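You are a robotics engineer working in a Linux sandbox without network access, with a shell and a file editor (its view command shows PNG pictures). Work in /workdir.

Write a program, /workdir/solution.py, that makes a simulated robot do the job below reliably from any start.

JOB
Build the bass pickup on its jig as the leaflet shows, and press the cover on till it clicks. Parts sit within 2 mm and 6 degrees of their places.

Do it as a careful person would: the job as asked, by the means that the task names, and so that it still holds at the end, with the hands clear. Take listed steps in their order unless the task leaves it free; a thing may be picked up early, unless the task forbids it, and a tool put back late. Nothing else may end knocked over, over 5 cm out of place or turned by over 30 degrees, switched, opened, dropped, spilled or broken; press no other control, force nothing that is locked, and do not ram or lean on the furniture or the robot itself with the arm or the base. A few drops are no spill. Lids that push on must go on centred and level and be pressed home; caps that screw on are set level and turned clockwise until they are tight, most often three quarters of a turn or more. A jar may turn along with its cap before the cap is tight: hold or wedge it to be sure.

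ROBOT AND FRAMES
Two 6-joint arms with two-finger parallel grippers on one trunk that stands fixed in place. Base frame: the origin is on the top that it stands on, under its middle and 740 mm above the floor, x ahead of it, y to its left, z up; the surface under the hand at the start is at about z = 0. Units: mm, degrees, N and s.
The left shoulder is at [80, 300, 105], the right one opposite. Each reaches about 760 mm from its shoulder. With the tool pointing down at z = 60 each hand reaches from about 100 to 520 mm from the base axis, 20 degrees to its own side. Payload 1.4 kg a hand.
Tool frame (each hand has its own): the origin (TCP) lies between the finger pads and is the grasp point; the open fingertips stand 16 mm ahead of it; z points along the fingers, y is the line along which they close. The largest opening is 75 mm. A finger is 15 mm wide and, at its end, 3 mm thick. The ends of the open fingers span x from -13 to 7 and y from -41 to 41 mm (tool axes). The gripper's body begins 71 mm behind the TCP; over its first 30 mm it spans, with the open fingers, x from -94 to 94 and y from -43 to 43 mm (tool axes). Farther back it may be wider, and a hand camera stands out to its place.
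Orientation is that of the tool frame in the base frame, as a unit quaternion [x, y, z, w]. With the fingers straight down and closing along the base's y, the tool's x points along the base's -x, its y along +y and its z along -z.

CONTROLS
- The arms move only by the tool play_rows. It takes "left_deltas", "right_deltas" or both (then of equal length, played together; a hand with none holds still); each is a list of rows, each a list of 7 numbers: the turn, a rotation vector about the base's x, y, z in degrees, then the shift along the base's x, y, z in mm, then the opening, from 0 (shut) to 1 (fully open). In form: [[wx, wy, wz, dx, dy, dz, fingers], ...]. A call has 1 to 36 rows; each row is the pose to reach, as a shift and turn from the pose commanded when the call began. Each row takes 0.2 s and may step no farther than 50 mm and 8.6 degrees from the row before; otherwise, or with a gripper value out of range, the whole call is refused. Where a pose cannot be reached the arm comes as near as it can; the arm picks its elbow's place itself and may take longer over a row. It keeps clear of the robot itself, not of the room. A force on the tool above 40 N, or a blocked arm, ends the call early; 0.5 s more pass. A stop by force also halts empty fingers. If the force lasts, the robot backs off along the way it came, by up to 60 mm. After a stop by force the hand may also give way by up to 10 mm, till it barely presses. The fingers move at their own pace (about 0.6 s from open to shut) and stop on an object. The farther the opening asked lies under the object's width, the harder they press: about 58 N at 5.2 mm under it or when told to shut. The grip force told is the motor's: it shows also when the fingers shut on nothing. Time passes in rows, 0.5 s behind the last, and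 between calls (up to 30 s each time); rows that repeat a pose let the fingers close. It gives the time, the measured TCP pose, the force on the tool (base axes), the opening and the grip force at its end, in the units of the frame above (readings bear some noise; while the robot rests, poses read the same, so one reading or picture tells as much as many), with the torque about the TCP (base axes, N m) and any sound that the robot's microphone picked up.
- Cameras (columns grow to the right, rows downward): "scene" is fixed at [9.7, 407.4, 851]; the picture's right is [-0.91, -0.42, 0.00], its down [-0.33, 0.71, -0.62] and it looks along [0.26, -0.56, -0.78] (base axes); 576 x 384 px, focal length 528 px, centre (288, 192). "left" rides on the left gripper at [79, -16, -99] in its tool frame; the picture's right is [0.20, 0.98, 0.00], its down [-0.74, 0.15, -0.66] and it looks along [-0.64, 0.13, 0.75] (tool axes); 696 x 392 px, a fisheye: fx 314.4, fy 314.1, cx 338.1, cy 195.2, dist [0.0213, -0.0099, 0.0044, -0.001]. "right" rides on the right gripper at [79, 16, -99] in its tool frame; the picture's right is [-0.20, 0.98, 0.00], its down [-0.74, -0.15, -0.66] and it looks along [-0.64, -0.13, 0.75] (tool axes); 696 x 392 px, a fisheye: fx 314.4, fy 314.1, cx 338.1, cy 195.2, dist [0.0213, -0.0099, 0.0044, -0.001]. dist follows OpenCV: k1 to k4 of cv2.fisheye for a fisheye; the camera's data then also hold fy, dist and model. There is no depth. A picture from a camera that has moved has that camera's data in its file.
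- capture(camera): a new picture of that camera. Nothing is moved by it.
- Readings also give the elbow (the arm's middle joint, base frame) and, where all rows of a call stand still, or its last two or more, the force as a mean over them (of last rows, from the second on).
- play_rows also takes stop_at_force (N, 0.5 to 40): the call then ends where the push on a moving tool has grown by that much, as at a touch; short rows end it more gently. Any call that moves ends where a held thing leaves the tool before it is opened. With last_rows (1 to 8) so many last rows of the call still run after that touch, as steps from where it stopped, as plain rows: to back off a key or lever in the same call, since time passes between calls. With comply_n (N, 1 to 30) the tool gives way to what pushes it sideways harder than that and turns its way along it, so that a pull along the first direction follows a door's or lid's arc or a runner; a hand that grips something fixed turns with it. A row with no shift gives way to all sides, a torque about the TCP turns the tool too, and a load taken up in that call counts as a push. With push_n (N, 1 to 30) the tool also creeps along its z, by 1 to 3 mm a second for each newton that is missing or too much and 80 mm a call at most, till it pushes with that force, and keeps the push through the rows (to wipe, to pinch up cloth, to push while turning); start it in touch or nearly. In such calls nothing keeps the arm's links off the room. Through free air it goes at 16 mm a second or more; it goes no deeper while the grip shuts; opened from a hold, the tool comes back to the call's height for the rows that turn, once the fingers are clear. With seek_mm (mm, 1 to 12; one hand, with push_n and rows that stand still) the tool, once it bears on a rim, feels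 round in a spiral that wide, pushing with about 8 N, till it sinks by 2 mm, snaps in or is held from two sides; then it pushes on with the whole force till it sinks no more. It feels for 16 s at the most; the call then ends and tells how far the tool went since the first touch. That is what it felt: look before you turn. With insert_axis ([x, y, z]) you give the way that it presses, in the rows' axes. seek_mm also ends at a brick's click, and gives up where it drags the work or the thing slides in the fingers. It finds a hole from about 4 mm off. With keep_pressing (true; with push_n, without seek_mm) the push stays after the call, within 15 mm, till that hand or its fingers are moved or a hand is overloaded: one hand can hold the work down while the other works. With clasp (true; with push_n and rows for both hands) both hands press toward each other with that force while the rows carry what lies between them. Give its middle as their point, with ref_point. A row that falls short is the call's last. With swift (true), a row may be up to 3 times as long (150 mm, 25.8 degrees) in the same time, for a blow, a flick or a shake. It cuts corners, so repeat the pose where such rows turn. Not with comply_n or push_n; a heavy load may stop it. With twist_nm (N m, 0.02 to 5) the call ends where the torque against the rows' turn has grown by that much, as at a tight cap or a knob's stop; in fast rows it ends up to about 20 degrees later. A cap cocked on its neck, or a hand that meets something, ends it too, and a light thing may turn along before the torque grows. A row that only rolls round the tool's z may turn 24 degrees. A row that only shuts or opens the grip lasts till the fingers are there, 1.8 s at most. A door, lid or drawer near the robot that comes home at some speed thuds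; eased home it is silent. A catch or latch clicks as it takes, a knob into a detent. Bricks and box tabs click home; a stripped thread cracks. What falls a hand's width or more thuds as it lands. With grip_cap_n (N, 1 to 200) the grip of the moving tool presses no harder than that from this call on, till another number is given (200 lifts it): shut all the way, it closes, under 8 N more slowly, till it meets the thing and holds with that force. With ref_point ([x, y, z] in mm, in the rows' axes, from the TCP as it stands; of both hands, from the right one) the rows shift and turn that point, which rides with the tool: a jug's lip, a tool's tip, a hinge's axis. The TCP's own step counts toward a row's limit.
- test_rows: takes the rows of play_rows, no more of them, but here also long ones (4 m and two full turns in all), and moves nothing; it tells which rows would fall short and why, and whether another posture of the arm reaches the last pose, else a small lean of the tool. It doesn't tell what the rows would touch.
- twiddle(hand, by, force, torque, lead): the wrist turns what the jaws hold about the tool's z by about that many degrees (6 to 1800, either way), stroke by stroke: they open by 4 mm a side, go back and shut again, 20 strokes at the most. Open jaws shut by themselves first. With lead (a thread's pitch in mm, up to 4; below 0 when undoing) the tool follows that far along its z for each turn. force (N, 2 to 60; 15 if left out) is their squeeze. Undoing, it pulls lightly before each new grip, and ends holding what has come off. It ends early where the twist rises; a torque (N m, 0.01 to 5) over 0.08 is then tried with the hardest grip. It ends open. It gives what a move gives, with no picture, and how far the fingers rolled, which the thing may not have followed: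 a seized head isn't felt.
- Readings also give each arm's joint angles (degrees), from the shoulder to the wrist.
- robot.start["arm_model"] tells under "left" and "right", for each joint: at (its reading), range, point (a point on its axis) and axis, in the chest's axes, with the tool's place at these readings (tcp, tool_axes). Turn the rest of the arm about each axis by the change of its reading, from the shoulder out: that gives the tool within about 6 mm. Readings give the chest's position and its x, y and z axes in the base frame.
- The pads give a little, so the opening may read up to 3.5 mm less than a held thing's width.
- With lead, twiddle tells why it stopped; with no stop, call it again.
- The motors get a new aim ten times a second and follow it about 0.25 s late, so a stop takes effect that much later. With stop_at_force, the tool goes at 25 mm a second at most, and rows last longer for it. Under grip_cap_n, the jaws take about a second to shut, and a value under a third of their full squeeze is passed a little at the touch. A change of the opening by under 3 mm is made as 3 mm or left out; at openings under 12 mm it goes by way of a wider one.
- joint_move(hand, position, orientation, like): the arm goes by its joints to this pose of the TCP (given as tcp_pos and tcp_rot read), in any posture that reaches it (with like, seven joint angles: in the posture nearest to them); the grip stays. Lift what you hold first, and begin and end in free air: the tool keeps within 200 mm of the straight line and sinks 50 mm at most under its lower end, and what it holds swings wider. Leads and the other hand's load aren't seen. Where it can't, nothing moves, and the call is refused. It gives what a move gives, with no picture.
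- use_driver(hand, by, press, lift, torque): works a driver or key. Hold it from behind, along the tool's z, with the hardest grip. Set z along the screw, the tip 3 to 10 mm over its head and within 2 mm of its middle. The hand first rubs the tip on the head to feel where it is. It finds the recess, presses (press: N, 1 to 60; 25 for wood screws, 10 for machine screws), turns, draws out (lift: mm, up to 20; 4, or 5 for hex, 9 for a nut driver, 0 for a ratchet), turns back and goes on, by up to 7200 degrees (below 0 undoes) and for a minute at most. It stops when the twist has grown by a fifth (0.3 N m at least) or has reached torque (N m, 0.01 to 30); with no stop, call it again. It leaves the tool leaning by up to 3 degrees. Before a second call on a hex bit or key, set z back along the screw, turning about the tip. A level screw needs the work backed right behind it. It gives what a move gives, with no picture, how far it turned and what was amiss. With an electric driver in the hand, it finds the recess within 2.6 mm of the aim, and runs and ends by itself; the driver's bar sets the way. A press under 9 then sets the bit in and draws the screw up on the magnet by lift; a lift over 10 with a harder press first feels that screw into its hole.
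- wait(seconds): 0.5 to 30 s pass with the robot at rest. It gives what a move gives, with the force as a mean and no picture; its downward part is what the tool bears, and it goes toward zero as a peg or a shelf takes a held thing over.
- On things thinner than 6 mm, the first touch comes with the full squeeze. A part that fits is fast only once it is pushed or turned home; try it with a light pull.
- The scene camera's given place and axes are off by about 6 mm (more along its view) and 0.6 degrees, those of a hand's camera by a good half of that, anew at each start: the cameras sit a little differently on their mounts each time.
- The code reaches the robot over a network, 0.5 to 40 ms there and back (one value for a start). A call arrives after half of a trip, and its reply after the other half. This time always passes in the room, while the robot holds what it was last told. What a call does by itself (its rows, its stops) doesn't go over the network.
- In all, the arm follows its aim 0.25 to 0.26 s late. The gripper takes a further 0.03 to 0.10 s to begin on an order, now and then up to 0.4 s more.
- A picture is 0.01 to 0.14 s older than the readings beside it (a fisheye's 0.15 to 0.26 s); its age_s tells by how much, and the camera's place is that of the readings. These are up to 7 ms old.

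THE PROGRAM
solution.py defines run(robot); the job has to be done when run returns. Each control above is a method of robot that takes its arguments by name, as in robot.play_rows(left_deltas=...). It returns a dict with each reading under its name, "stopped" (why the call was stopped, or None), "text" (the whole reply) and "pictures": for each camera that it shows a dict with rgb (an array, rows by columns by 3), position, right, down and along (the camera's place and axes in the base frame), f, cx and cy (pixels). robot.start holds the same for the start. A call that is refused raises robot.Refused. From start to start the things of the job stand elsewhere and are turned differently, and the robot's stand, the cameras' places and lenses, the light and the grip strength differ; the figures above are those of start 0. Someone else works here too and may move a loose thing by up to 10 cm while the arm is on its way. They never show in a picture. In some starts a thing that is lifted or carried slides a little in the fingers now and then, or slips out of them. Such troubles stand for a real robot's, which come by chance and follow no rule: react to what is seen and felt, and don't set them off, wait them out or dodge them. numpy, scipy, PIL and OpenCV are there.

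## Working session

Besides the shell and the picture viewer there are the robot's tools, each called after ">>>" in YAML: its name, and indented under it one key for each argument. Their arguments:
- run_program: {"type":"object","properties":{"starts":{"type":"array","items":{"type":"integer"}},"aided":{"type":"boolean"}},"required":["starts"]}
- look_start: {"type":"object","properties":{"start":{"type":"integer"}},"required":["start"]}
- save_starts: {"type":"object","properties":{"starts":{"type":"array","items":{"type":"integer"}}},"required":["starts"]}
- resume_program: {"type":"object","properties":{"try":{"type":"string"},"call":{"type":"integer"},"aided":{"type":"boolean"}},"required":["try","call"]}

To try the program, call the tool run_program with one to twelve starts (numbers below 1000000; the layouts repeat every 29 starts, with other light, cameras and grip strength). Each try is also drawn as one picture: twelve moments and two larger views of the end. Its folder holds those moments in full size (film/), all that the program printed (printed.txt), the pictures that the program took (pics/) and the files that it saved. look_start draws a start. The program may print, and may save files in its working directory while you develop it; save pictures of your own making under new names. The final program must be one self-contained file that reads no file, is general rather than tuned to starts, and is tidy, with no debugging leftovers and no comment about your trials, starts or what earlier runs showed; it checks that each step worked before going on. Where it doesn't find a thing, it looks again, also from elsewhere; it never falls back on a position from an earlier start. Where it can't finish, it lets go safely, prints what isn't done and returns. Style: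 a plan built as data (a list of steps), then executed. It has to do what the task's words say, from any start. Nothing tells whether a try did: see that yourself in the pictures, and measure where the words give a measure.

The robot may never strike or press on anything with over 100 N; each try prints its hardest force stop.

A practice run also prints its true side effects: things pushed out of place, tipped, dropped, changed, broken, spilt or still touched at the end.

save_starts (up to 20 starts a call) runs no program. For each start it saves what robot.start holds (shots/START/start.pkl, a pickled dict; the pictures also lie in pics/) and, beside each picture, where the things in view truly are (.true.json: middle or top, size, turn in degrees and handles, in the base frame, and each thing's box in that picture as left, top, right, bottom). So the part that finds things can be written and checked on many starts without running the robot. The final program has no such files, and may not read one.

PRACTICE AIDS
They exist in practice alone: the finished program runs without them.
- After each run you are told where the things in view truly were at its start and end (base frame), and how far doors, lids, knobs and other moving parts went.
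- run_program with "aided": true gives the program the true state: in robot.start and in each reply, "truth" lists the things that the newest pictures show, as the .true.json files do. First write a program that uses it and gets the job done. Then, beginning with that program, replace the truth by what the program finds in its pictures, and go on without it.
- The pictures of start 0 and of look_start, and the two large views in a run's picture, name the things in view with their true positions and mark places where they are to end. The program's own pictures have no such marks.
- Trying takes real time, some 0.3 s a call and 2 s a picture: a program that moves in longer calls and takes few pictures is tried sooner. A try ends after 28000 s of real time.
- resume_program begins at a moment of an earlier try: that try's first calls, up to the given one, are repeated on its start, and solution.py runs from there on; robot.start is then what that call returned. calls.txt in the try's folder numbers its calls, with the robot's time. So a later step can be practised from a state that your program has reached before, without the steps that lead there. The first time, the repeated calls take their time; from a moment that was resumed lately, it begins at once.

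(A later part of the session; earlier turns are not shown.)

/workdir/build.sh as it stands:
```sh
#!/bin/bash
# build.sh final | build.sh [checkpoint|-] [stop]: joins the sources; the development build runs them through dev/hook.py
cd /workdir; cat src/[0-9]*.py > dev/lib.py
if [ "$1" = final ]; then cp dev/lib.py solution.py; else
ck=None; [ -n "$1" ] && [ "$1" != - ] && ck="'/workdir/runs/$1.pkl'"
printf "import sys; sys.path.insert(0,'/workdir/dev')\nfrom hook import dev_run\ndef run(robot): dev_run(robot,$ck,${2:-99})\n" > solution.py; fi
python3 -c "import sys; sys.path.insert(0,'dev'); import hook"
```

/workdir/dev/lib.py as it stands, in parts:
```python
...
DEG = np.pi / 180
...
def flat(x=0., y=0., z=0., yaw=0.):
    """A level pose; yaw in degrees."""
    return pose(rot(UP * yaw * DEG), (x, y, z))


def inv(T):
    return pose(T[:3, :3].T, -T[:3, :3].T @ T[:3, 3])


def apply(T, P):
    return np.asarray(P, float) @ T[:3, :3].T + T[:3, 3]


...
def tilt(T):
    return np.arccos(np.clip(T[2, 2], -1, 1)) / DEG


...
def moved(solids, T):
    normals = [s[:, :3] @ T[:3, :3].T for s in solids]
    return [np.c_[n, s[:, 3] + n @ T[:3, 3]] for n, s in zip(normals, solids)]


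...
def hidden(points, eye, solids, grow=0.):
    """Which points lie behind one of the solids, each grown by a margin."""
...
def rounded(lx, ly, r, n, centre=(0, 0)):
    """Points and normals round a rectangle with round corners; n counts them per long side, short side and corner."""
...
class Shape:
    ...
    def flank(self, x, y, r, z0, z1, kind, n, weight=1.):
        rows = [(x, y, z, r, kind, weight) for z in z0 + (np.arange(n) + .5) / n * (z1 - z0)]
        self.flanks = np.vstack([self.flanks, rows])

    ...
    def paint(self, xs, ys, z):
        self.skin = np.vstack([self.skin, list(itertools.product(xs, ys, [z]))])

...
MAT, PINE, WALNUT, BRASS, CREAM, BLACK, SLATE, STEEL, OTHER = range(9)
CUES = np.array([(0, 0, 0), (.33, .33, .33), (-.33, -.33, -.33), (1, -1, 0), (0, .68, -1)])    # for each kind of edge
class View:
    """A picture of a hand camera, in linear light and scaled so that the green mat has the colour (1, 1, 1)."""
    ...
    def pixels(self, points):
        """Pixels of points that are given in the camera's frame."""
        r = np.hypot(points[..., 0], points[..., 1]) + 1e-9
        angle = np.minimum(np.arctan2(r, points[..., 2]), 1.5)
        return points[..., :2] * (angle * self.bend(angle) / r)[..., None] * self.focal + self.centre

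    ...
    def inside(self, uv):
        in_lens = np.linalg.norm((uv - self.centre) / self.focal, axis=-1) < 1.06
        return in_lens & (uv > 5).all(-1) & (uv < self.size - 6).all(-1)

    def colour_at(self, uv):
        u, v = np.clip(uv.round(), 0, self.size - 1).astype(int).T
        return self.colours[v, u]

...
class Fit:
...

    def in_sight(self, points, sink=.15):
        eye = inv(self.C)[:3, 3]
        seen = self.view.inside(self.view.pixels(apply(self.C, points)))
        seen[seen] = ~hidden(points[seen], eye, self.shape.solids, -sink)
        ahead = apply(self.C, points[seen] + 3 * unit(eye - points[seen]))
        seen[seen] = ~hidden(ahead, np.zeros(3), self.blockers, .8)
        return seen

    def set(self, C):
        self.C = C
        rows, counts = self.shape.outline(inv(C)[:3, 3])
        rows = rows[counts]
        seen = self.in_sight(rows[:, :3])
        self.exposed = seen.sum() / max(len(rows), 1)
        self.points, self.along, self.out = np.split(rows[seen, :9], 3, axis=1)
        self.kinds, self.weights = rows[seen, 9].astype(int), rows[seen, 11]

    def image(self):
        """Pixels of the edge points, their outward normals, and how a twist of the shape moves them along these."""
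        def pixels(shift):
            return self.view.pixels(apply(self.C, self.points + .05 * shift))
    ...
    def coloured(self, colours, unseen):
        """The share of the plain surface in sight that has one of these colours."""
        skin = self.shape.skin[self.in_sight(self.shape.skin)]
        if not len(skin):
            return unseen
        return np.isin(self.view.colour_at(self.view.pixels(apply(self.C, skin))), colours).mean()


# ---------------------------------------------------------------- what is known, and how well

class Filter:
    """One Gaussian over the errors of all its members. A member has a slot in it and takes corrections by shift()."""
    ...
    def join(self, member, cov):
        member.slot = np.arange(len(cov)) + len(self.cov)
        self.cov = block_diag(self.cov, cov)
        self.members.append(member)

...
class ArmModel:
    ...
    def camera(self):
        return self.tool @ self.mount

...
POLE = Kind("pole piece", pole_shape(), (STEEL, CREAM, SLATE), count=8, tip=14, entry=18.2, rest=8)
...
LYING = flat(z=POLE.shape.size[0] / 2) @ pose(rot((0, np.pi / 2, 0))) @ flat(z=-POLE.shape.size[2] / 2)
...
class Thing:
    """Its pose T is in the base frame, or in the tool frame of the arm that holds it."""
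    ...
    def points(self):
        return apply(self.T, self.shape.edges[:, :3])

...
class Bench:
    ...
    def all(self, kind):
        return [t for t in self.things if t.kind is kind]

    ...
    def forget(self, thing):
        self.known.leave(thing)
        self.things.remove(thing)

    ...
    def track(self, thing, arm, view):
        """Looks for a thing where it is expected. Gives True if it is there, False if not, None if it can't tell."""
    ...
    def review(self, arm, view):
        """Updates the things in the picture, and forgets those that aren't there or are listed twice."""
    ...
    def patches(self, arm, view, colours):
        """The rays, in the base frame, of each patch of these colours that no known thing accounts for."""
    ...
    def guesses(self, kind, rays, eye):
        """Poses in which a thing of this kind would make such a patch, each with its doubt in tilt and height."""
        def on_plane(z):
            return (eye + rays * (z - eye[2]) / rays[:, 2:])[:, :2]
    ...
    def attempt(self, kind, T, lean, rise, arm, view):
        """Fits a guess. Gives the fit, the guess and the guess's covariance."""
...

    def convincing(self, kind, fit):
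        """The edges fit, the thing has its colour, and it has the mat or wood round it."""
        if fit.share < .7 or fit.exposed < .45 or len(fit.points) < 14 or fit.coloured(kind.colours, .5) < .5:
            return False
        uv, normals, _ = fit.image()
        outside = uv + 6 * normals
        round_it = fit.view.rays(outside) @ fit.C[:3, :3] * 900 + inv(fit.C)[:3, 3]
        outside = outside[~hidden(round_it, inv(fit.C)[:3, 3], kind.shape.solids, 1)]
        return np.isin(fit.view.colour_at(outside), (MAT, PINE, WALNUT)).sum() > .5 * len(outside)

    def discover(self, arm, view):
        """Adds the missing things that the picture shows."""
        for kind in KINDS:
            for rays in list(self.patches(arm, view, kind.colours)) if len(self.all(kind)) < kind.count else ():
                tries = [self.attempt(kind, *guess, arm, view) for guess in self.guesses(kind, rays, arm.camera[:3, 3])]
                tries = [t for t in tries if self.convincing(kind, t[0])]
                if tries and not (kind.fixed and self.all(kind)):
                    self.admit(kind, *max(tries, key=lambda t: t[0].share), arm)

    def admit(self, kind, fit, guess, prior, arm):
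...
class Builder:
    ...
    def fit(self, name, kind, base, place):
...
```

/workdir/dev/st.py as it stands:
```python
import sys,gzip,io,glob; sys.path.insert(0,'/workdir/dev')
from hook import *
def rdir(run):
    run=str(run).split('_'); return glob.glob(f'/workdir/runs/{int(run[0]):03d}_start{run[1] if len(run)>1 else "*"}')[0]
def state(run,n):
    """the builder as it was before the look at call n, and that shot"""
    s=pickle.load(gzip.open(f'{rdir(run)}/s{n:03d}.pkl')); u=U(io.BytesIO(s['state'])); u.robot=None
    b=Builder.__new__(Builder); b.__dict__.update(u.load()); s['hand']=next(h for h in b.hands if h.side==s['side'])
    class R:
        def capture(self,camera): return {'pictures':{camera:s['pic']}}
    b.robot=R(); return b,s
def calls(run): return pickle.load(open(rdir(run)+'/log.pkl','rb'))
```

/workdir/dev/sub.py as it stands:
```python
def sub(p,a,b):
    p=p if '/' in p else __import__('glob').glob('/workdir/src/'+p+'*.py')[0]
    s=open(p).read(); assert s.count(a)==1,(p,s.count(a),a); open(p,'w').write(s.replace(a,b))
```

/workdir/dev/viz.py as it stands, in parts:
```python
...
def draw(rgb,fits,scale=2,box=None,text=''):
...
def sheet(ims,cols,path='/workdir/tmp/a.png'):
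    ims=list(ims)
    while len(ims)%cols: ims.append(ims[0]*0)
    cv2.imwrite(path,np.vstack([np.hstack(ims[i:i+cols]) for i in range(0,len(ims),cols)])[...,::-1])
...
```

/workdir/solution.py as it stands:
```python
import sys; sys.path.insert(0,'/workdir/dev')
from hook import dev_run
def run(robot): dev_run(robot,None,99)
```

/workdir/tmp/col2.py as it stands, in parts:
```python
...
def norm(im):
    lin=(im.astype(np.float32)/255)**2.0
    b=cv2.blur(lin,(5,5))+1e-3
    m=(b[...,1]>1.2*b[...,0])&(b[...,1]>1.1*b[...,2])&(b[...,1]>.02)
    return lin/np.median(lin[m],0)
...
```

View /workdir/tmp/a.png

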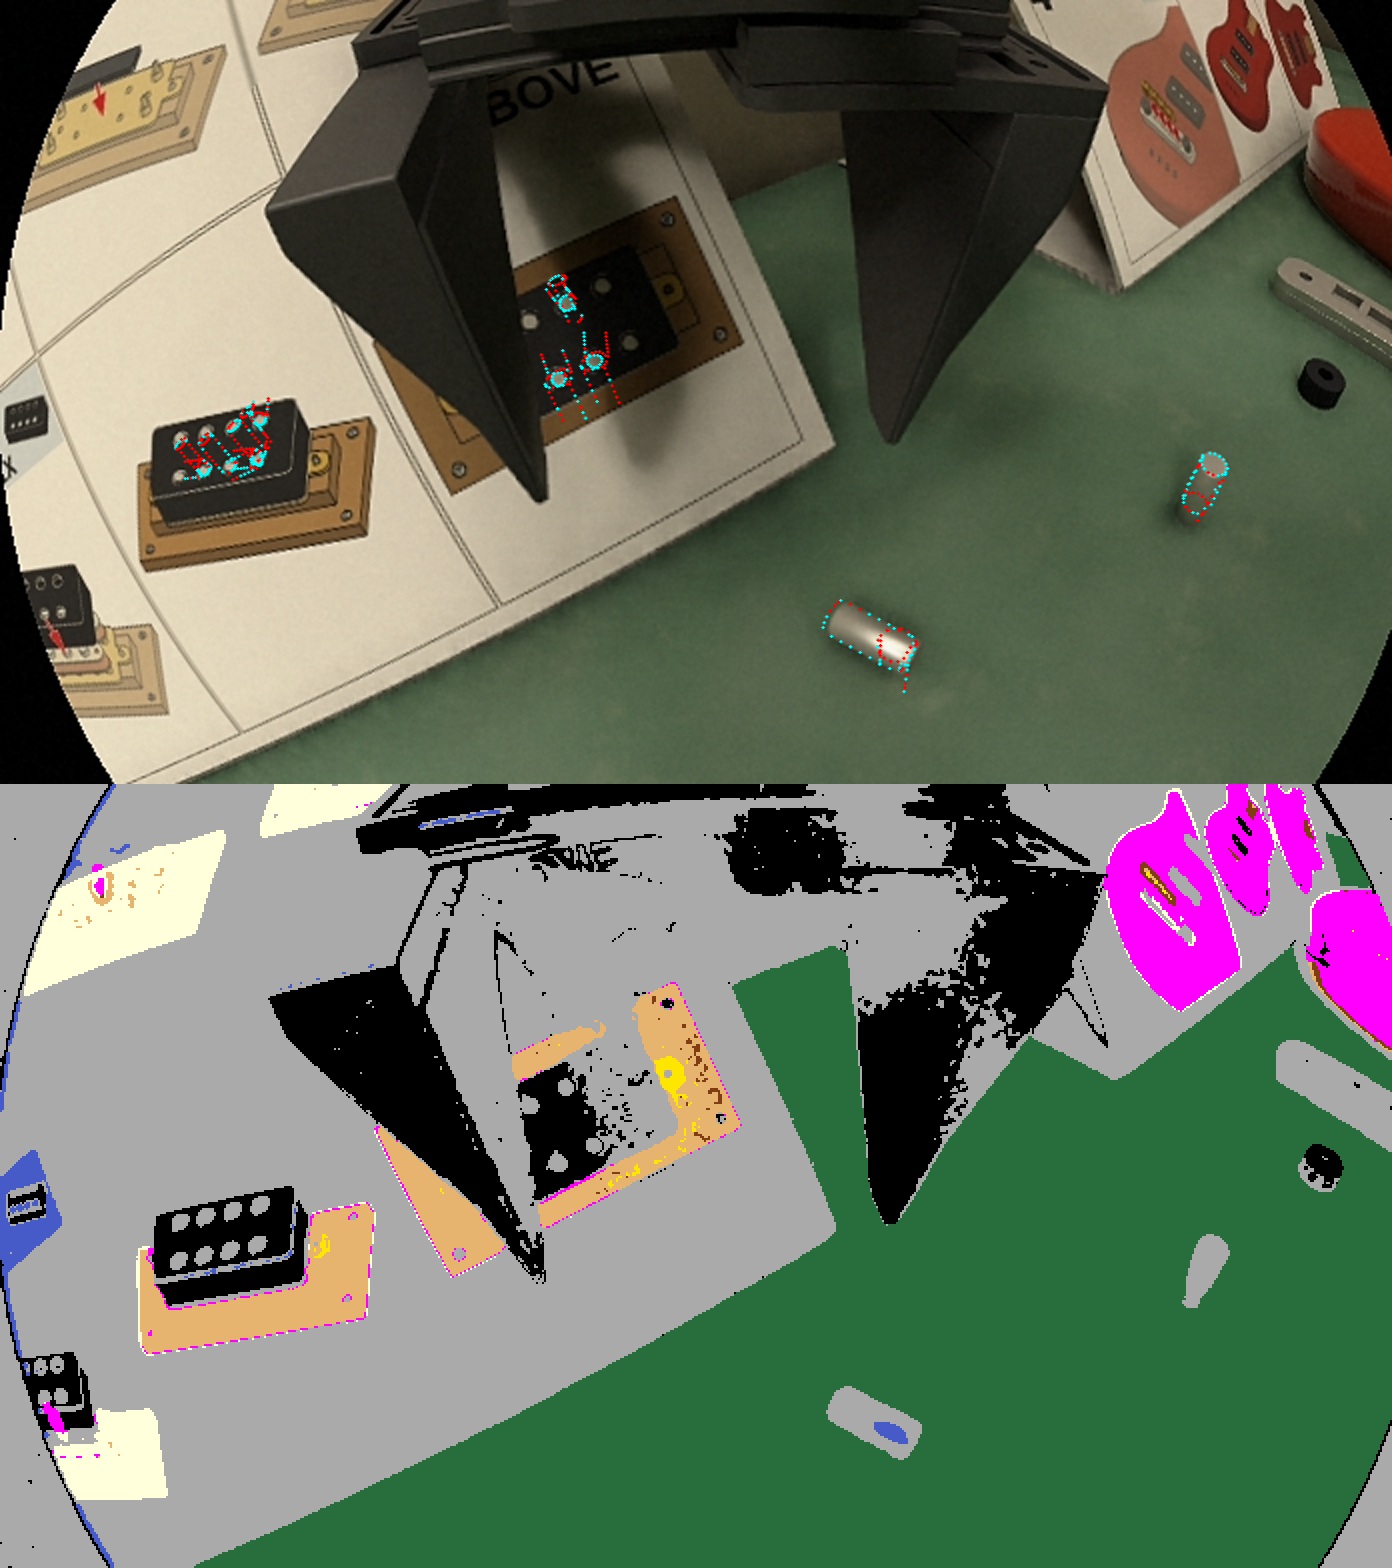

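```bash
cd /workdir; cp dev/lib.py tmp/lib0.py; python3 - <<'E'
import sys; sys.path.insert(0,'dev')
from sub import sub
sub('20','''ANY, LIGHT, DARK, WARM, YELLOW = range(5)    # what is known of an edge: its inside is lighter, darker, redder, yellower''',
'''# What is known of an edge: nothing, or its inside is lighter, darker, redder, yellower or of another hue.
ANY, LIGHT, DARK, WARM, YELLOW, HUE = range(6)''')
sub('20','''((rim, h, LIGHT, 1, .7), (rim, h, ANY, -1, 1), (foot, 0, ANY, 1, .5))''','''((rim, h, HUE, 1, .7), (rim, h, HUE, -1, 1), (foot, 0, HUE, 1, .5))''')
sub('20','''    s.flank(0, 0, r, 1, h - 1, ANY, 7, .7)
    s.paint((-1.5, 1.5), (-1.5, 1.5), h)
''','''    s.flank(0, 0, r, 1, h - 1, HUE, 7, .7)
    s.paint((-1.5, 1.5), (-1.5, 1.5), h)
    for x, y in rounded(2 * r, 2 * r, r, (0, 0, 2))[0]:
        s.skin = np.vstack([s.skin, (x, y, .4 * h), (x, y, .7 * h)])
''')
sub('30','''CUES = np.array([(0, 0, 0), (.33, .33, .33), (-.33, -.33, -.33), (1, -1, 0), (0, .68, -1)])    # for each kind of edge''',
'''CUES = np.array([(.33, .33, .33), (-.33, -.33, -.33), (1, -1, 0), (0, .68, -1)])    # from LIGHT to YELLOW
KH = 3''')
sub('30','''        level = np.maximum(windows.mean((2, 3)), 0) + .03
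        response = np.where(kinds[:, None] == ANY, np.sqrt((rise ** 2).mean(2)), -np.sum(rise * CUES[kinds, None], 2))
''','''        colour = np.maximum(windows.mean(3), 0) + .03
        level, plain = colour.mean(2), np.sqrt((rise ** 2).mean(2))
        hue = np.hypot(plain, KH * level * np.ptp(rise / colour, axis=2))
        response = np.choose(kinds[:, None], [plain, *np.moveaxis(-rise @ CUES.T, 2, 0), hue])
''')
sub('30','''            match = np.choose(self.kinds[some] % YELLOW, [light ** 2 + warm ** 2, np.minimum(light, 0) ** 2,
                                                          np.maximum(light, 0) ** 2, 2 * np.minimum(warm, 0) ** 2])
''','''            plain = light ** 2 + warm ** 2
            match = np.choose(self.kinds[some], [plain, np.minimum(light, 0) ** 2, np.maximum(light, 0) ** 2,
                                                 2 * np.minimum(warm, 0) ** 2, plain, plain + warm ** 2])
''')
sub('30','[0, 1, -1, 1, 0], self.kinds','[0, 1, -1, 1, 0, 0], self.kinds')
E
./build.sh
cat > dev/ps.py <<'E'
# share statistics of tracked poles, replayed
from st import *
import collections
run=sys.argv[1]; R=collections.defaultdict(list)
for f in sorted(glob.glob(rdir(run)+'/s*.pkl')):
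    n=int(f[-7:-4])
    if n>350: break
    for kh in (0,2,3,5):
        lib.KH=kh
        b,s=state(run,n); h=s['hand']; v=View(s['pic']); h.mounts.append(inv(h.read)@v.given)
        b.bench.review(h,v)
        for t in b.bench.all(POLE):
            if t.built: t.fit=None; t.seen=b.bench.track(t,h,v)
            if t.fit is not None:
                d=np.linalg.norm(t.fit.C[:3,3]); k='held' if t.holder else 'built' if t.built else 'near' if d<150 else 'mid' if d<260 else 'far'
                R[k,kh].append((t.fit.share,t.fit.coloured(POLE.colours,np.nan),t.fit.coloured((MAT,),np.nan)))
for k in sorted(R):
    a=np.array(R[k]); print(k,len(a),'share',np.percentile(a[:,0],[0,10,50]).round(2),'col',np.nanpercentile(a[:,1],[0,10,50]).round(2),'mat',np.nanpercentile(a[:,2],[50,90,100]).round(2))
E
cd dev; time python3 ps.py 13
```

```text
('built', 0) 42 share [0.53 0.64 0.78] col [1. 1. 1.] mat [0. 0. 0.]
('built', 2) 42 share [0.54 0.64 0.85] col [1. 1. 1.] mat [0. 0. 0.]
('built', 3) 42 share [0.57 0.66 0.85] col [1. 1. 1.] mat [0. 0. 0.]
('built', 5) 42 share [0.56 0.64 0.85] col [0. 1. 1.] mat [0. 0. 0.]
('far', 0) 76 share [0.56 0.69 0.91] col [0.42 0.5  0.67] mat [0.33 0.5  0.58]
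('far', 2) 76 share [0.62 0.74 0.92] col [0.42 0.5  0.67] mat [0.33 0.5  0.58]
('far', 3) 76 share [0.63 0.75 0.94] col [0.42 0.5  0.67] mat [0.33 0.5  0.58]
('far', 5) 76 share [0.63 0.77 0.94] col [0.42 0.5  0.67] mat [0.33 0.5  0.58]
('held', 0) 15 share [0.46 0.54 0.69] col [0.22 0.37 0.75] mat [0.   0.39 0.56]
('held', 2) 15 share [0.55 0.68 0.76] col [0.29 0.36 0.75] mat [0.   0.44 0.56]
('held', 3) 15 share [0.56 0.7  0.76] col [0.25 0.3  0.75] mat [0.   0.39 0.56]
('held', 5) 15 share [0.4  0.59 0.79] col [0.22 0.3  0.57] mat [0.   0.44 0.56]
('mid', 0) 85 share [0.7  0.77 0.88] col [0.42 0.5  0.64] mat [0.33 0.5  0.58]
('mid', 2) 85 share [0.64 0.81 0.9 ] col [0.42 0.5  0.67] mat [0.33 0.5  0.58]
('mid', 3) 85 share [0.64 0.82 0.91] col [0.42 0.5  0.64] mat [0.36 0.5  0.58]
('mid', 5) 85 share [0.64 0.83 0.91] col [0.42 0.5  0.67] mat [0.33 0.5  0.58]
('near', 0) 1 share [0.94 0.94 0.94] col [0.58 0.58 0.58] mat [0.42 0.42 0.42]
('near', 2) 1 share [0.97 0.97 0.97] col [0.5 0.5 0.5] mat [0.5 0.5 0.5]
('near', 3) 1 share [0.94 0.94 0.94] col [0.5 0.5 0.5] mat [0.5 0.5 0.5]
('near', 5) 1 share [0.94 0.94 0.94] col [0.5 0.5 0.5] mat [0.5 0.5 0.5]
real	1m0.634s
user	1m0.109s
sys	0m0.591s
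```

```bash
cd /workdir; python3 - <<'E'
import sys; sys.path.insert(0,'dev')
from sub import sub
sub('20','''    s.paint((-1.5, 1.5), (-1.5, 1.5), h)
    for x, y in rounded(2 * r, 2 * r, r, (0, 0, 2))[0]:
        s.skin = np.vstack([s.skin, (x, y, .4 * h), (x, y, .7 * h)])
''','''    s.paint((-1.3, 1.3), (-1.3, 1.3), h - 2)
''')
sub('20','''    for radius, z, kind, facing, weight in ((rim, h, HUE, 1, .7), (rim, h, HUE, -1, 1), (foot, 0, HUE, 1, .5)):
        s.level(*rounded(2 * radius, 2 * radius, radius, (0, 0, 4)), z, kind, facing, weight)''',
'''    for radius, z, facing, weight in ((rim, h, 1, .7), (rim, h, -1, 1), (foot, 0, 1, .5)):
        s.level(*rounded(2 * radius, 2 * radius, radius, (0, 0, 4)), z, HUE, facing, weight)''')
sub('30','''
KH = 3''','')
sub('30','KH * level','3 * level')
sub('30','''    def in_sight(self, points, sink=.15):
        eye = inv(self.C)[:3, 3]
        seen = self.view.inside(self.view.pixels(apply(self.C, points)))
        seen[seen] = ~hidden(points[seen], eye, self.shape.solids, -sink)
''','''    def in_sight(self, points, own=()):
        eye = inv(self.C)[:3, 3]
        seen = self.view.inside(self.view.pixels(apply(self.C, points)))
        seen[seen] = ~hidden(points[seen], eye, own, -.15)
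''')
sub('30','seen = self.in_sight(rows[:, :3])','seen = self.in_sight(rows[:, :3], self.shape.solids)')
sub('30','''        return np.isin(self.view.colour_at(self.view.pixels(apply(self.C, skin))), colours).mean()
''','''        return np.isin(self.view.colour_at(self.view.pixels(apply(self.C, skin))), colours).mean()

    def covers(self, rays):
        """Which of these rays of the camera meet the shape."""
        return hidden(900 * rays, np.zeros(3), moved(self.shape.solids, self.C), 1)
''')
sub('50','''    def convincing(self, kind, fit):
        """The edges fit, the thing has its colour, and it has the mat or wood round it."""
        if fit.share < .7 or fit.exposed < .45 or len(fit.points) < 14 or fit.coloured(kind.colours, .5) < .5:
            return False
        uv, normals, _ = fit.image()
        outside = uv + 6 * normals
        round_it = fit.view.rays(outside) @ fit.C[:3, :3] * 900 + inv(fit.C)[:3, 3]
        outside = outside[~hidden(round_it, inv(fit.C)[:3, 3], kind.shape.solids, 1)]
        return np.isin(fit.view.colour_at(outside), (MAT, PINE, WALNUT)).sum() > .5 * len(outside)
''','''    def merit(self, kind, fit, patch):
        """Above zero if the edges fit, the thing has its colour, fills the patch and has mat or known things round it."""
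        if fit.share < .7 or fit.exposed < .45 or len(fit.points) < 14 or fit.coloured(kind.colours, .5) < .5:
            return 0
        uv, normals, _ = fit.image()
        outside = uv + 6 * normals
        outside = outside[~fit.covers(fit.view.rays(outside))]
        known = hidden(900 * fit.view.rays(outside), np.zeros(3), fit.blockers, -1)
        filled = fit.covers(patch).mean()
        free = (known | (fit.view.colour_at(outside) == MAT)).sum() > .55 * len(outside)
        return fit.share + filled if free and filled > .7 else 0
''')
sub('50','''                tries = [t for t in tries if self.convincing(kind, t[0])]
                if tries and not (kind.fixed and self.all(kind)):
                    self.admit(kind, *max(tries, key=lambda t: t[0].share), arm)
''','''                merits = [self.merit(kind, fit, rays @ arm.camera[:3, :3]) for fit, _, _ in tries]
                if any(merits) and not (kind.fixed and self.all(kind)):
                    self.admit(kind, *tries[np.argmax(merits)], arm)
''')
E
./build.sh
cat > dev/pd.py <<'E'
# pd.py run n,n [kind]: what discovery makes of a shot
from st import *
run=sys.argv[1]; kind=getattr(lib,sys.argv[3]) if len(sys.argv)>3 else POLE
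for n in map(int,sys.argv[2].split(',')):
  b,s=state(run,n); h=s['hand']; v=View(s['pic']); h.mounts.append(inv(h.read)@v.given)
  for t in list(b.bench.things):
    if t.kind is kind and (t.loose or kind.fixed): b.bench.forget(t)
  b.bench.review(h,v); fits=[]
  for rays in list(b.bench.patches(h,v,kind.colours)):
    eye=h.camera[:3,3]; g=(eye-rays*eye[2]/rays[:,2:])[:,:2]; G=list(b.bench.guesses(kind,rays,eye)); out=[]; best=0
    for guess in G:
        f,T,_=b.bench.attempt(kind,*guess,h,v); t=Thing(kind,h.camera@f.C); patch=rays@h.camera[:3,:3]; m=b.bench.merit(kind,f,patch); best=max(best,f.share+f.covers(patch).mean(),m*2)
        out.append('%d,%d,%d t%.0f s%.2f e%.1f c%.1f f%.2f%s'%(*t.middle,tilt(t.T),f.share,f.exposed,f.coloured(kind.colours,.5),f.covers(patch).mean(),' OK' if m else '')); fits.append(f)
    if kind is not POLE and len(rays)>100 or best>1.6 and g.mean(0)[0]<600 or best>2: print(n,len(rays),g.mean(0).round(),np.round(cv2.minAreaRect(g.astype(np.float32))[1]),' | '.join(out))
sheet([draw(s['pic']['rgb'],fits,1.4),cv2.resize(PAL[v.colours],None,fx=1.4,fy=1.4,interpolation=0)[::-1,::-1]],1)
E
cd dev; python3 pd.py 13 371,373,382,386,388,408,428,459,462,481,483,485,487,489,491,493
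```

```text
371 482 [ 513. -100.] [26. 12.] 511,-91,11 t0 s0.56 e0.8 c1.0 f0.54 | 510,-98,4 t90 s0.69 e1.0 c1.0 f1.00
371 488 [ 483. -212.] [11. 34.] 480,-197,11 t0 s0.76 e0.8 c1.0 f1.00 OK | 482,-209,4 t90 s0.77 e0.8 c1.0 f0.94 OK
373 347 [510. -97.] [27. 11.] 505,-99,11 t0 s0.64 e0.8 c1.0 f0.89 | 506,-98,4 t90 s0.92 e0.9 c1.0 f1.00 OK
373 342 [ 481. -201.] [11. 22.] 476,-193,11 t0 s0.94 e0.8 c1.0 f1.00 OK | 479,-200,4 t90 s0.69 e0.9 c1.0 f0.98
382 101 [ 409. -277.] [5. 8.] 408,-271,11 t0 s0.68 e0.8 c0.0 f1.00 | 407,-284,4 t90 s0.63 e1.0 c0.0 f0.00
382 348 [512. -94.] [31. 11.] 499,-104,11 t0 s0.72 e0.8 c1.0 f0.89 OK | 512,-95,4 t90 s0.74 e0.8 c1.0 f0.88 OK
382 316 [ 490. -197.] [12. 38.] 476,-193,11 t0 s0.82 e0.8 c1.0 f0.81 OK | 482,-195,4 t90 s0.81 e0.8 c0.8 f0.89 OK
386 233 [513. -99.] [26.  7.] 507,-98,11 t0 s0.73 e0.5 c1.0 f0.86 OK | 506,-98,4 t90 s1.00 e0.4 c0.5 f1.00
386 61 [ 412. -284.] [ 5. 12.] 412,-268,11 t0 s0.47 e0.8 c0.0 f0.82 | 409,-278,4 t90 s0.81 e1.0 c0.8 f1.00 OK
388 389 [ 511. -104.] [28. 14.] 493,-90,11 t0 s0.68 e0.8 c1.0 f0.61 | 503,-102,4 t90 s0.77 e0.9 c1.0 f1.00 OK
388 188 [445. 139.] [42.  6.] 440,124,11 t0 s0.89 e0.6 c0.5 f0.72 OK | 451,140,4 t90 s0.00 e0.2 c0.5 f0.36
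408 347 [ 514. -101.] [26. 14.] 496,-89,11 t0 s0.64 e0.8 c1.0 f0.66 | 506,-99,4 t90 s0.81 e0.9 c1.0 f0.99 OK
428 83 [300. -25.] [8. 7.] 309,-13,19 t0 s0.48 e0.8 c0.5 f1.00 | 302,-12,13 t90 s0.73 e0.6 c0.5 f0.96 OK
459 81 [299. -25.] [8. 7.] 312,-13,19 t0 s0.65 e0.8 c0.5 f1.00 | 310,-20,13 t90 s0.61 e0.9 c0.0 f1.00 | 317,-10,30 t0 s0.58 e0.8 c0.0 f1.00 | 309,-7,23 t90 s0.78 e0.4 c0.5 f1.00
462 110 [448. 128.] [19.  5.] 445,125,11 t0 s0.72 e0.3 c0.5 f1.00 | 457,126,4 t90 s0.00 e0.0 c0.5 f0.19
462 100 [467. 121.] [8. 9.] 449,110,11 t0 s0.68 e0.4 c0.5 f1.00 | 462,118,4 t90 s0.00 e0.0 c0.5 f1.00
462 100 [459. 101.] [9. 8.] 441,93,11 t0 s0.68 e0.4 c0.5 f1.00 | 455,98,4 t90 s0.00 e0.0 c0.5 f1.00
462 161 [303. -22.] [8. 7.] 301,-16,19 t0 s0.57 e0.8 c0.2 f0.94 | 306,-21,13 t90 s0.75 e1.0 c0.0 f0.95
485 38 [304. 143.] [ 6. 14.] 300,102,19 t0 s0.66 e0.9 c1.0 f1.00 | 298,120,13 t90 s0.70 e0.8 c0.0 f0.79
485 50 [369. -11.] [6. 7.] 363,-23,19 t0 s0.59 e0.8 c0.0 f1.00 | 367,-23,13 t90 s0.80 e0.8 c0.0 f1.00 | 367,-28,11 t0 s0.52 e0.8 c0.0 f0.48 | 370,-16,4 t90 s0.71 e0.5 c0.5 f0.92 OK
485 186 [515. -95.] [28. 10.] 498,-102,11 t0 s0.72 e0.8 c1.0 f0.98 OK | 513,-96,4 t90 s0.50 e0.8 c1.0 f0.95
487 364 [508. -95.] [26. 12.] 510,-105,11 t0 s0.64 e0.8 c1.0 f0.48 | 506,-98,4 t90 s0.63 e1.0 c1.0 f0.99
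487 75 [289.  -7.] [ 8. 17.] 326,-38,19 t0 s0.73 e0.9 c0.5 f0.84 OK | 304,-29,13 t90 s0.58 e0.8 c0.0 f0.57 | 315,-20,11 t0 s0.57 e0.7 c0.0 f0.13 | 293,-20,4 t90 s0.71 e0.6 c0.0 f0.47
487 65 [357.  -7.] [ 8. 10.] 376,-32,19 t0 s0.69 e0.9 c0.0 f1.00 | 374,-27,13 t90 s0.65 e0.8 c0.0 f0.80 | 369,-21,11 t0 s0.70 e0.7 c0.0 f0.97 | 360,-12,4 t90 s0.00 e0.1 c0.5 f1.00
487 49 [355. 149.] [ 8. 21.] 372,117,19 t0 s0.63 e1.0 c0.5 f0.51 | 374,113,13 t90 s0.60 e0.8 c0.0 f0.61 | 358,139,11 t0 s0.42 e0.7 c0.8 f1.00 | 363,129,4 t90 s0.84 e0.5 c0.5 f0.78 OK
489 277 [511. -98.] [26. 10.] 503,-99,11 t0 s0.65 e0.8 c1.0 f0.98 | 510,-97,4 t90 s0.48 e0.9 c1.0 f0.97
491 285 [511. -96.] [27. 11.] 503,-98,11 t0 s0.75 e0.8 c1.0 f0.99 OK | 510,-96,4 t90 s0.49 e0.9 c1.0 f0.98
491 35 [479. 114.] [8. 6.] 477,99,11 t0 s0.63 e0.4 c0.5 f1.00 | 476,107,4 t90 s0.00 e0.0 c0.5 f1.00
493 29 [ 309. -373.] [19.  4.] 322,-344,10 t0 s0.80 e0.6 c0.0 f1.00 | 327,-349,4 t90 s0.80 e0.8 c0.0 f0.00
493 39 [ 319. -376.] [19.  7.] 326,-369,11 t0 s0.51 e0.9 c0.0 f0.64 | 324,-349,4 t90 s0.71 e0.8 c0.0 f0.95
```

```bash
cd /workdir/dev; cat > pv.py <<'E'
# pv.py run n,n x,y : the pole hypotheses at a place, drawn
from st import *
run=sys.argv[1]; at=np.array(list(map(float,sys.argv[3].split(',')))); ims=[]
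for n in map(int,sys.argv[2].split(',')):
  b,s=state(run,n); h=s['hand']; v=View(s['pic']); h.mounts.append(inv(h.read)@v.given)
  for t in list(b.bench.things):
    if t.kind is POLE and t.loose: b.bench.forget(t)
  b.bench.review(h,v); eye=h.camera[:3,3]
  rays=min(b.bench.patches(h,v,POLE.colours),key=lambda r:np.linalg.norm((eye-r*eye[2]/r[:,2:])[:,:2].mean(0)-at))
  c=v.pixels(rays@h.camera[:3,:3]).mean(0); box=(max(696-c[0]-30,0),max(392-c[1]-25,0),60,50)
  pad=lambda im:cv2.copyMakeBorder(im,0,200-im.shape[0],0,240-im.shape[1],0)
  col=[pad(draw(PAL[v.colours],[],4,box,str(n)))]
  for guess in list(b.bench.guesses(POLE,rays,eye))[:2]:
    f,T,_=b.bench.attempt(POLE,*guess,h,v); col.append(pad(draw(s['pic']['rgb'],[f],4,box,'%.2f %.2f'%(f.share,b.bench.merit(POLE,f,rays@h.camera[:3,:3])))))
  ims.append(np.vstack(col))
sheet(ims,len(ims))
E
python3 pv.py 13 371,382,485,487,489,491 511,-98
```

```text
(no output)
```

View /workdir/tmp/a.png

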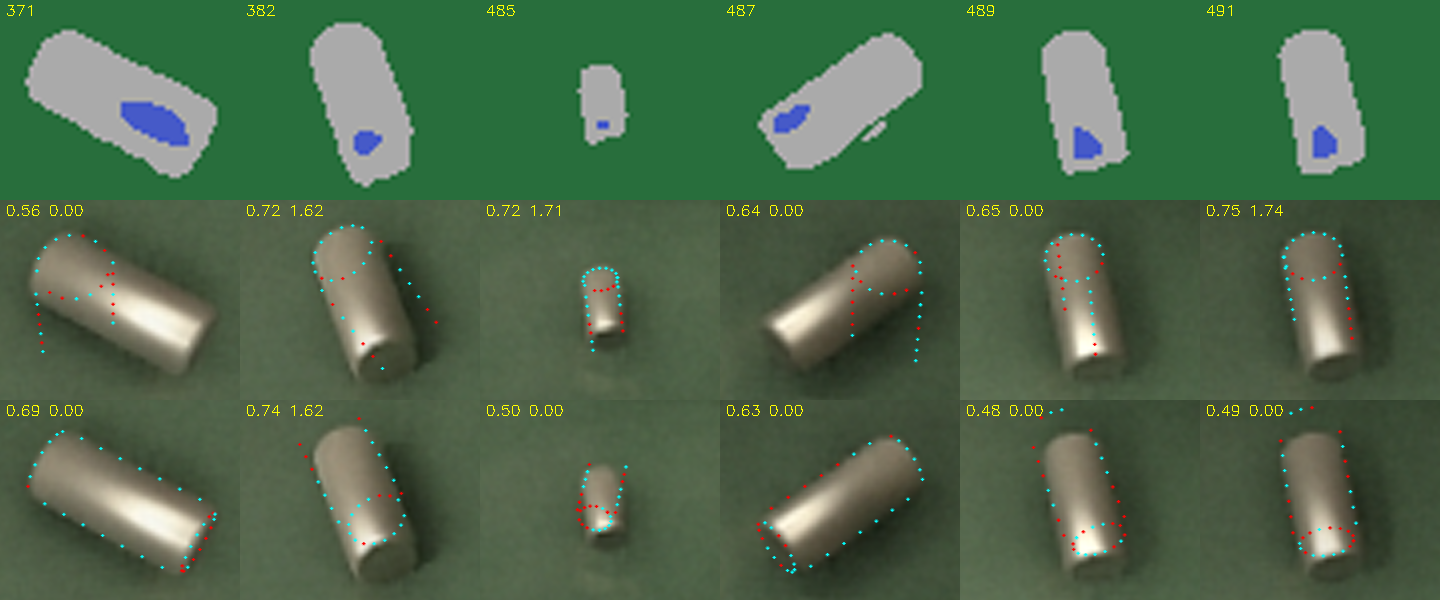

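```bash
cd /workdir; python3 - <<'E'
import sys; sys.path.insert(0,'dev')
from sub import sub
sub('30','hue = np.hypot(plain, 3 * level * np.ptp(rise / colour, axis=2))','hue = KH * np.hypot(plain, 2 * level * np.ptp(rise / colour, axis=2))')
sub('30','''# from LIGHT to YELLOW''','''# from LIGHT to YELLOW
KH = .45''')
sub('50','''                    yield flat(*on_plane(z + width / 2).mean(0), z, angle) @ LYING, .05, .1 + .4 * (z > 0)
''','''                    for along in (0, 4):
                        lying = flat(*on_plane(z + .8 * width).mean(0), z, angle) @ flat(along) @ LYING
                        yield lying, .05, .1 + .4 * (z > 0)
''')
sub('50','((25 if kind is POLE else 4) * DEG)','((6 if kind is POLE else 4) * DEG)')
E
./build.sh; cd dev; sed -i 's/for kh in (0,2,3,5)/for kh in (.3,.45,.7)/' ps.py; python3 ps.py 13; sed -i 's/\[:2\]:/[:3]:/' pv.py;  python3 pv.py 13 371,382,485,487,489,491 511,-98
```

```text
('built', 0.3) 42 share [0.51 0.66 0.82] col [1. 1. 1.] mat [0. 0. 0.]
('built', 0.45) 42 share [0.5  0.68 0.84] col [1. 1. 1.] mat [0. 0. 0.]
('built', 0.7) 42 share [0.5  0.62 0.85] col [1. 1. 1.] mat [0. 0. 0.]
('far', 0.3) 77 share [0.57 0.71 0.91] col [1. 1. 1.] mat [0. 0. 0.]
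('far', 0.45) 77 share [0.62 0.74 0.92] col [1. 1. 1.] mat [0. 0. 0.]
('far', 0.7) 77 share [0.62 0.74 0.92] col [1. 1. 1.] mat [0. 0. 0.]
('held', 0.3) 15 share [0.2  0.36 0.69] col [0.   0.   0.33] mat [0. 0. 0.]
('held', 0.45) 15 share [0.49 0.62 0.74] col [0.   0.   0.25] mat [0. 0. 0.]
('held', 0.7) 15 share [0.55 0.59 0.74] col [0.   0.   0.25] mat [0. 0. 0.]
('mid', 0.3) 86 share [0.64 0.8  0.88] col [1. 1. 1.] mat [0. 0. 0.]
('mid', 0.45) 86 share [0.64 0.81 0.9 ] col [1. 1. 1.] mat [0. 0. 0.]
('mid', 0.7) 86 share [0.64 0.81 0.9 ] col [1. 1. 1.] mat [0. 0. 0.]
('near', 0.3) 1 share [0.87 0.87 0.87] col [1. 1. 1.] mat [0. 0. 0.]
('near', 0.45) 1 share [0.87 0.87 0.87] col [1. 1. 1.] mat [0. 0. 0.]
('near', 0.7) 1 share [0.94 0.94 0.94] col [1. 1. 1.] mat [0. 0. 0.]
```

View /workdir/tmp/a.png

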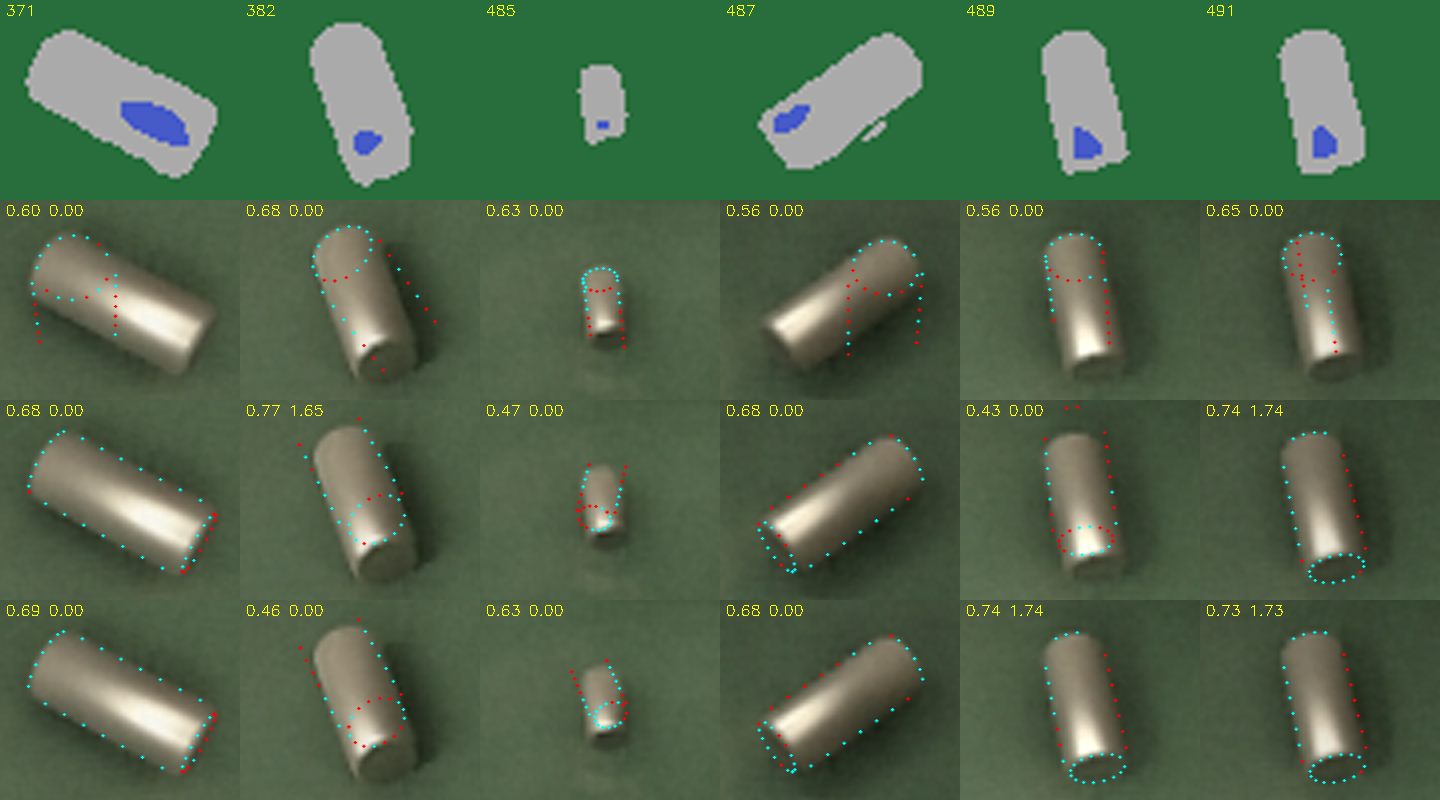

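```bash
cd /workdir; python3 - <<'E'
import sys; sys.path.insert(0,'dev')
from sub import sub
sub('30','''
KH = .45''','')
sub('30','hue = KH * np.hypot(plain, 2 * level * np.ptp(rise / colour, axis=2))','hue = np.hypot(.45 * plain, .9 * level * np.ptp(rise / colour, axis=2))')
sub('30','(np.abs(misfit) < .8) & (strength > 1.5)','(np.abs(misfit) < np.where(self.kinds == HUE, 1.3, .8)) & (strength > 1.5); self.strength = strength; self.misfit=misfit')
E
./build.sh; cd dev; cat > ps2.py <<'E'
from st import *
import collections
run=sys.argv[1]; R=collections.defaultdict(list)
for f in sorted(glob.glob(rdir(run)+'/s*.pkl')):
    n=int(f[-7:-4])
    if n>350: break
    b,s=state(run,n); h=s['hand']; v=View(s['pic']); h.mounts.append(inv(h.read)@v.given)
    for t in b.bench.all(POLE): t.shape=POLE.shape
    b.bench.review(h,v)
    for t in b.bench.all(POLE):
        if t.built: t.fit=None; t.seen=b.bench.track(t,h,v)
        f=t.fit
        if f is not None and hasattr(f,'good'):
            d=np.linalg.norm(f.C[:3,3]); k='held' if t.holder else 'built' if t.built else 'mid' if d<260 else 'far'
            top=f.points[:,2]>22; foot=f.points[:,2]<.1
            for name,m in (('near',top&(f.weights<.9)),('farrim',top&(f.weights>.9)),('flank',~top&~foot),('foot',foot)):
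                if m.sum()>2: R[k,name].append((f.good[m].mean(),np.median(f.strength[m]),np.median(f.misfit[m])))
for k in sorted(R):
    a=np.array(R[k]); print(k,len(a),'good',np.percentile(a[:,0],[2,10,50]).round(2),'str',np.percentile(a[:,1],[2,10,50]).round(1),'mis',np.percentile(a[:,2],[10,50,90]).round(2))
E
python3 ps2.py 13
```

```text
('built', 'farrim') 42 good [0.8  0.88 1.  ] str [ 4.3  5.4 10.2] mis [-0.61 -0.27  0.13]
('built', 'flank') 39 good [0.94 1.   1.  ] str [ 6.7  7.3 14.2] mis [0.2  0.45 0.71]
('built', 'near') 42 good [0.57 0.71 1.  ] str [ 4.6  5.8 10.9] mis [-0.26  0.13  0.72]
('far', 'farrim') 76 good [0.75 0.94 1.  ] str [ 7.   8.4 10.9] mis [-0.1   0.05  0.17]
('far', 'flank') 77 good [0.61 0.79 0.93] str [3.1 3.8 4.9] mis [-0.21 -0.05  0.09]
('far', 'foot') 45 good [0.97 1.   1.  ] str [5.1 5.2 6.6] mis [-0.42 -0.22 -0.01]
('far', 'near') 76 good [0.8 1.  1. ] str [ 5.7  7.4 10.5] mis [-0.14  0.18  0.67]
('held', 'farrim') 15 good [0.67 0.69 1.  ] str [2.4 2.9 7.2] mis [-0.4  -0.07  0.11]
('held', 'flank') 8 good [0.71 0.71 0.77] str [3.5 3.7 4.4] mis [-0.58 -0.13  0.09]
('held', 'near') 15 good [0.46 0.6  0.8 ] str [2.2 2.2 3.9] mis [-0.53 -0.23  0.29]
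('mid', 'farrim') 87 good [1. 1. 1.] str [ 8.1  9.4 16.3] mis [-0.06  0.03  0.16]
('mid', 'flank') 87 good [0.58 0.75 0.86] str [2.6 3.2 4.2] mis [-0.45 -0.13  0.  ]
('mid', 'foot') 10 good [1. 1. 1.] str [5.1 5.5 7. ] mis [-0.35 -0.23  0.13]
('mid', 'near') 87 good [0.86 1.   1.  ] str [ 5.8  7.  11.7] mis [-0.16  0.01  0.48]
```

```bash
cd /workdir; python3 - <<'E'
import sys; sys.path.insert(0,'dev')
from sub import sub
sub('30','np.hypot(.45 * plain, .9 * level','np.hypot(.38 * plain, .7 * level')
sub('30','; self.strength = strength; self.misfit=misfit','')
sub('20','((rim, h, 1, .7), (rim, h, -1, 1), (foot, 0, 1, .5))','((rim, h, 1, 1.3), (rim, h, -1, 1), (foot, 0, 1, .7))')
sub('50','for along in (0, 4):','for along in (0, 3.5, 7):')
E
./build.sh; cd dev;  python3 pd.py 13 371,373,382,386,388,408,428,459,462,481,483,485,487,489,491,493 | grep OK | sed 's/| [^|]*f[01]\.[0-9][0-9] |/|/g' | cut -c1-220
```

```text
371 482 [ 513. -100.] [26. 12.] 511,-92,11 t0 s0.68 e0.8 c1.0 f0.54 | 510,-98,4 t90 s0.85 e1.0 c1.0 f1.00 OK | 510,-98,4 t90 s0.88 e1.0 c1.0 f1.00 OK | 510,-98,4 t90 s0.85 e1.0 c1.0 f1.00 OK
371 488 [ 483. -212.] [11. 34.] 480,-197,11 t0 s1.00 e0.8 c1.0 f1.00 OK | 481,-200,4 t90 s0.76 e0.8 c0.0 f0.81 | 480,-202,4 t90 s0.82 e0.8 c0.8 f0.91 OK
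373 347 [510. -97.] [27. 11.] 505,-99,11 t0 s0.89 e0.8 c1.0 f0.89 OK | 506,-98,4 t90 s0.96 e0.9 c1.0 f1.00 OK | 506,-98,4 t90 s0.96 e0.9 c1.0 f1.00 OK | 506,-98,4 t90 s0.96 e0.9 c1.0 f1.00 OK
373 342 [ 481. -201.] [11. 22.] 476,-193,11 t0 s0.89 e0.8 c1.0 f1.00 OK | 476,-195,4 t90 s0.43 e0.9 c0.0 f1.00 | 479,-200,4 t90 s0.54 e0.9 c1.0 f0.99
382 348 [512. -94.] [31. 11.] 499,-104,11 t0 s0.73 e0.8 c1.0 f0.90 OK | 512,-95,4 t90 s0.74 e0.8 c1.0 f0.88 OK | 512,-95,4 t90 s0.75 e0.8 c1.0 f0.88 OK | 506,-98,4 t90 s0.91 e0.8 c1.0 f1.00 OK
382 316 [ 490. -197.] [12. 38.] 476,-193,11 t0 s0.95 e0.8 c1.0 f0.81 OK | 482,-195,4 t90 s0.83 e0.8 c0.8 f0.89 OK | 482,-195,4 t90 s0.83 e0.8 c0.8 f0.89 OK | 482,-195,4 t90 s0.80 e0.8 c0.8 f0.89 OK
386 233 [513. -99.] [26.  7.] 507,-98,11 t0 s0.95 e0.5 c1.0 f0.86 OK | 506,-98,4 t90 s1.00 e0.4 c0.5 f1.00 | 506,-98,4 t90 s1.00 e0.4 c0.5 f1.00
388 389 [ 511. -104.] [28. 14.] 493,-90,11 t0 s0.70 e0.8 c1.0 f0.61 | 503,-102,4 t90 s0.87 e0.9 c1.0 f1.00 OK | 503,-102,4 t90 s0.87 e0.9 c1.0 f1.00 OK | 503,-102,4 t90 s0.84 e0.9 c1.0 f1.00 OK
408 347 [ 514. -101.] [26. 14.] 496,-88,11 t0 s0.68 e0.8 c1.0 f0.65 | 506,-99,4 t90 s0.86 e0.9 c1.0 f0.99 OK | 506,-99,4 t90 s0.86 e0.9 c1.0 f0.99 OK | 506,-99,4 t90 s0.86 e0.9 c1.0 f0.99 OK
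428 83 [300. -25.] [8. 7.] 307,-12,19 t0 s0.55 e0.8 c0.0 f0.95 | 302,-12,13 t90 s0.90 e0.5 c0.5 f0.93 OK | 302,-12,13 t90 s0.89 e0.5 c0.5 f0.93 OK | 302,-12,13 t90 s0.89 e0.5 c0.5 f0.93 OK
462 253 [ 515. -104.] [28. 14.] 500,-91,11 t0 s0.31 e0.8 c0.8 f0.62 | 505,-98,4 t90 s0.87 e1.0 c1.0 f0.85 OK | 505,-98,4 t90 s0.87 e0.9 c1.0 f0.85 OK
485 186 [515. -95.] [28. 10.] 497,-102,11 t0 s0.67 e0.8 c1.0 f0.99 | 514,-95,4 t90 s0.65 e0.8 c1.0 f0.90 | 506,-99,4 t90 s0.84 e0.8 c0.8 f0.91 OK
487 364 [508. -95.] [26. 12.] 510,-105,11 t0 s0.61 e0.8 c1.0 f0.51 | 506,-98,4 t90 s0.85 e1.0 c1.0 f1.00 OK | 506,-98,4 t90 s0.85 e1.0 c1.0 f1.00 OK | 506,-98,4 t90 s0.85 e1.0 c1.0 f1.00 OK
489 277 [511. -98.] [26. 10.] 503,-99,11 t0 s0.73 e0.8 c1.0 f0.98 OK | 506,-99,4 t90 s0.83 e0.9 c1.0 f1.00 OK | 506,-99,4 t90 s0.83 e0.9 c1.0 f1.00 OK | 506,-99,4 t90 s0.83 e0.9 c1.0 f1.00 OK
491 285 [511. -96.] [27. 11.] 503,-98,11 t0 s0.74 e0.8 c1.0 f1.00 OK | 506,-98,4 t90 s0.89 e0.9 c1.0 f1.00 OK | 506,-98,4 t90 s0.89 e0.9 c1.0 f1.00 OK | 506,-98,4 t90 s0.89 e0.9 c1.0 f1.00 OK
493 385 [ 510. -102.] [25. 12.] 497,-96,11 t0 s0.39 e0.8 c1.0 f0.46 | 507,-99,4 t90 s0.85 e1.0 c1.0 f0.99 OK | 507,-99,4 t90 s0.87 e1.0 c1.0 f0.99 OK | 507,-99,4 t90 s0.87 e1.0 c1.0 f0.99 OK
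```

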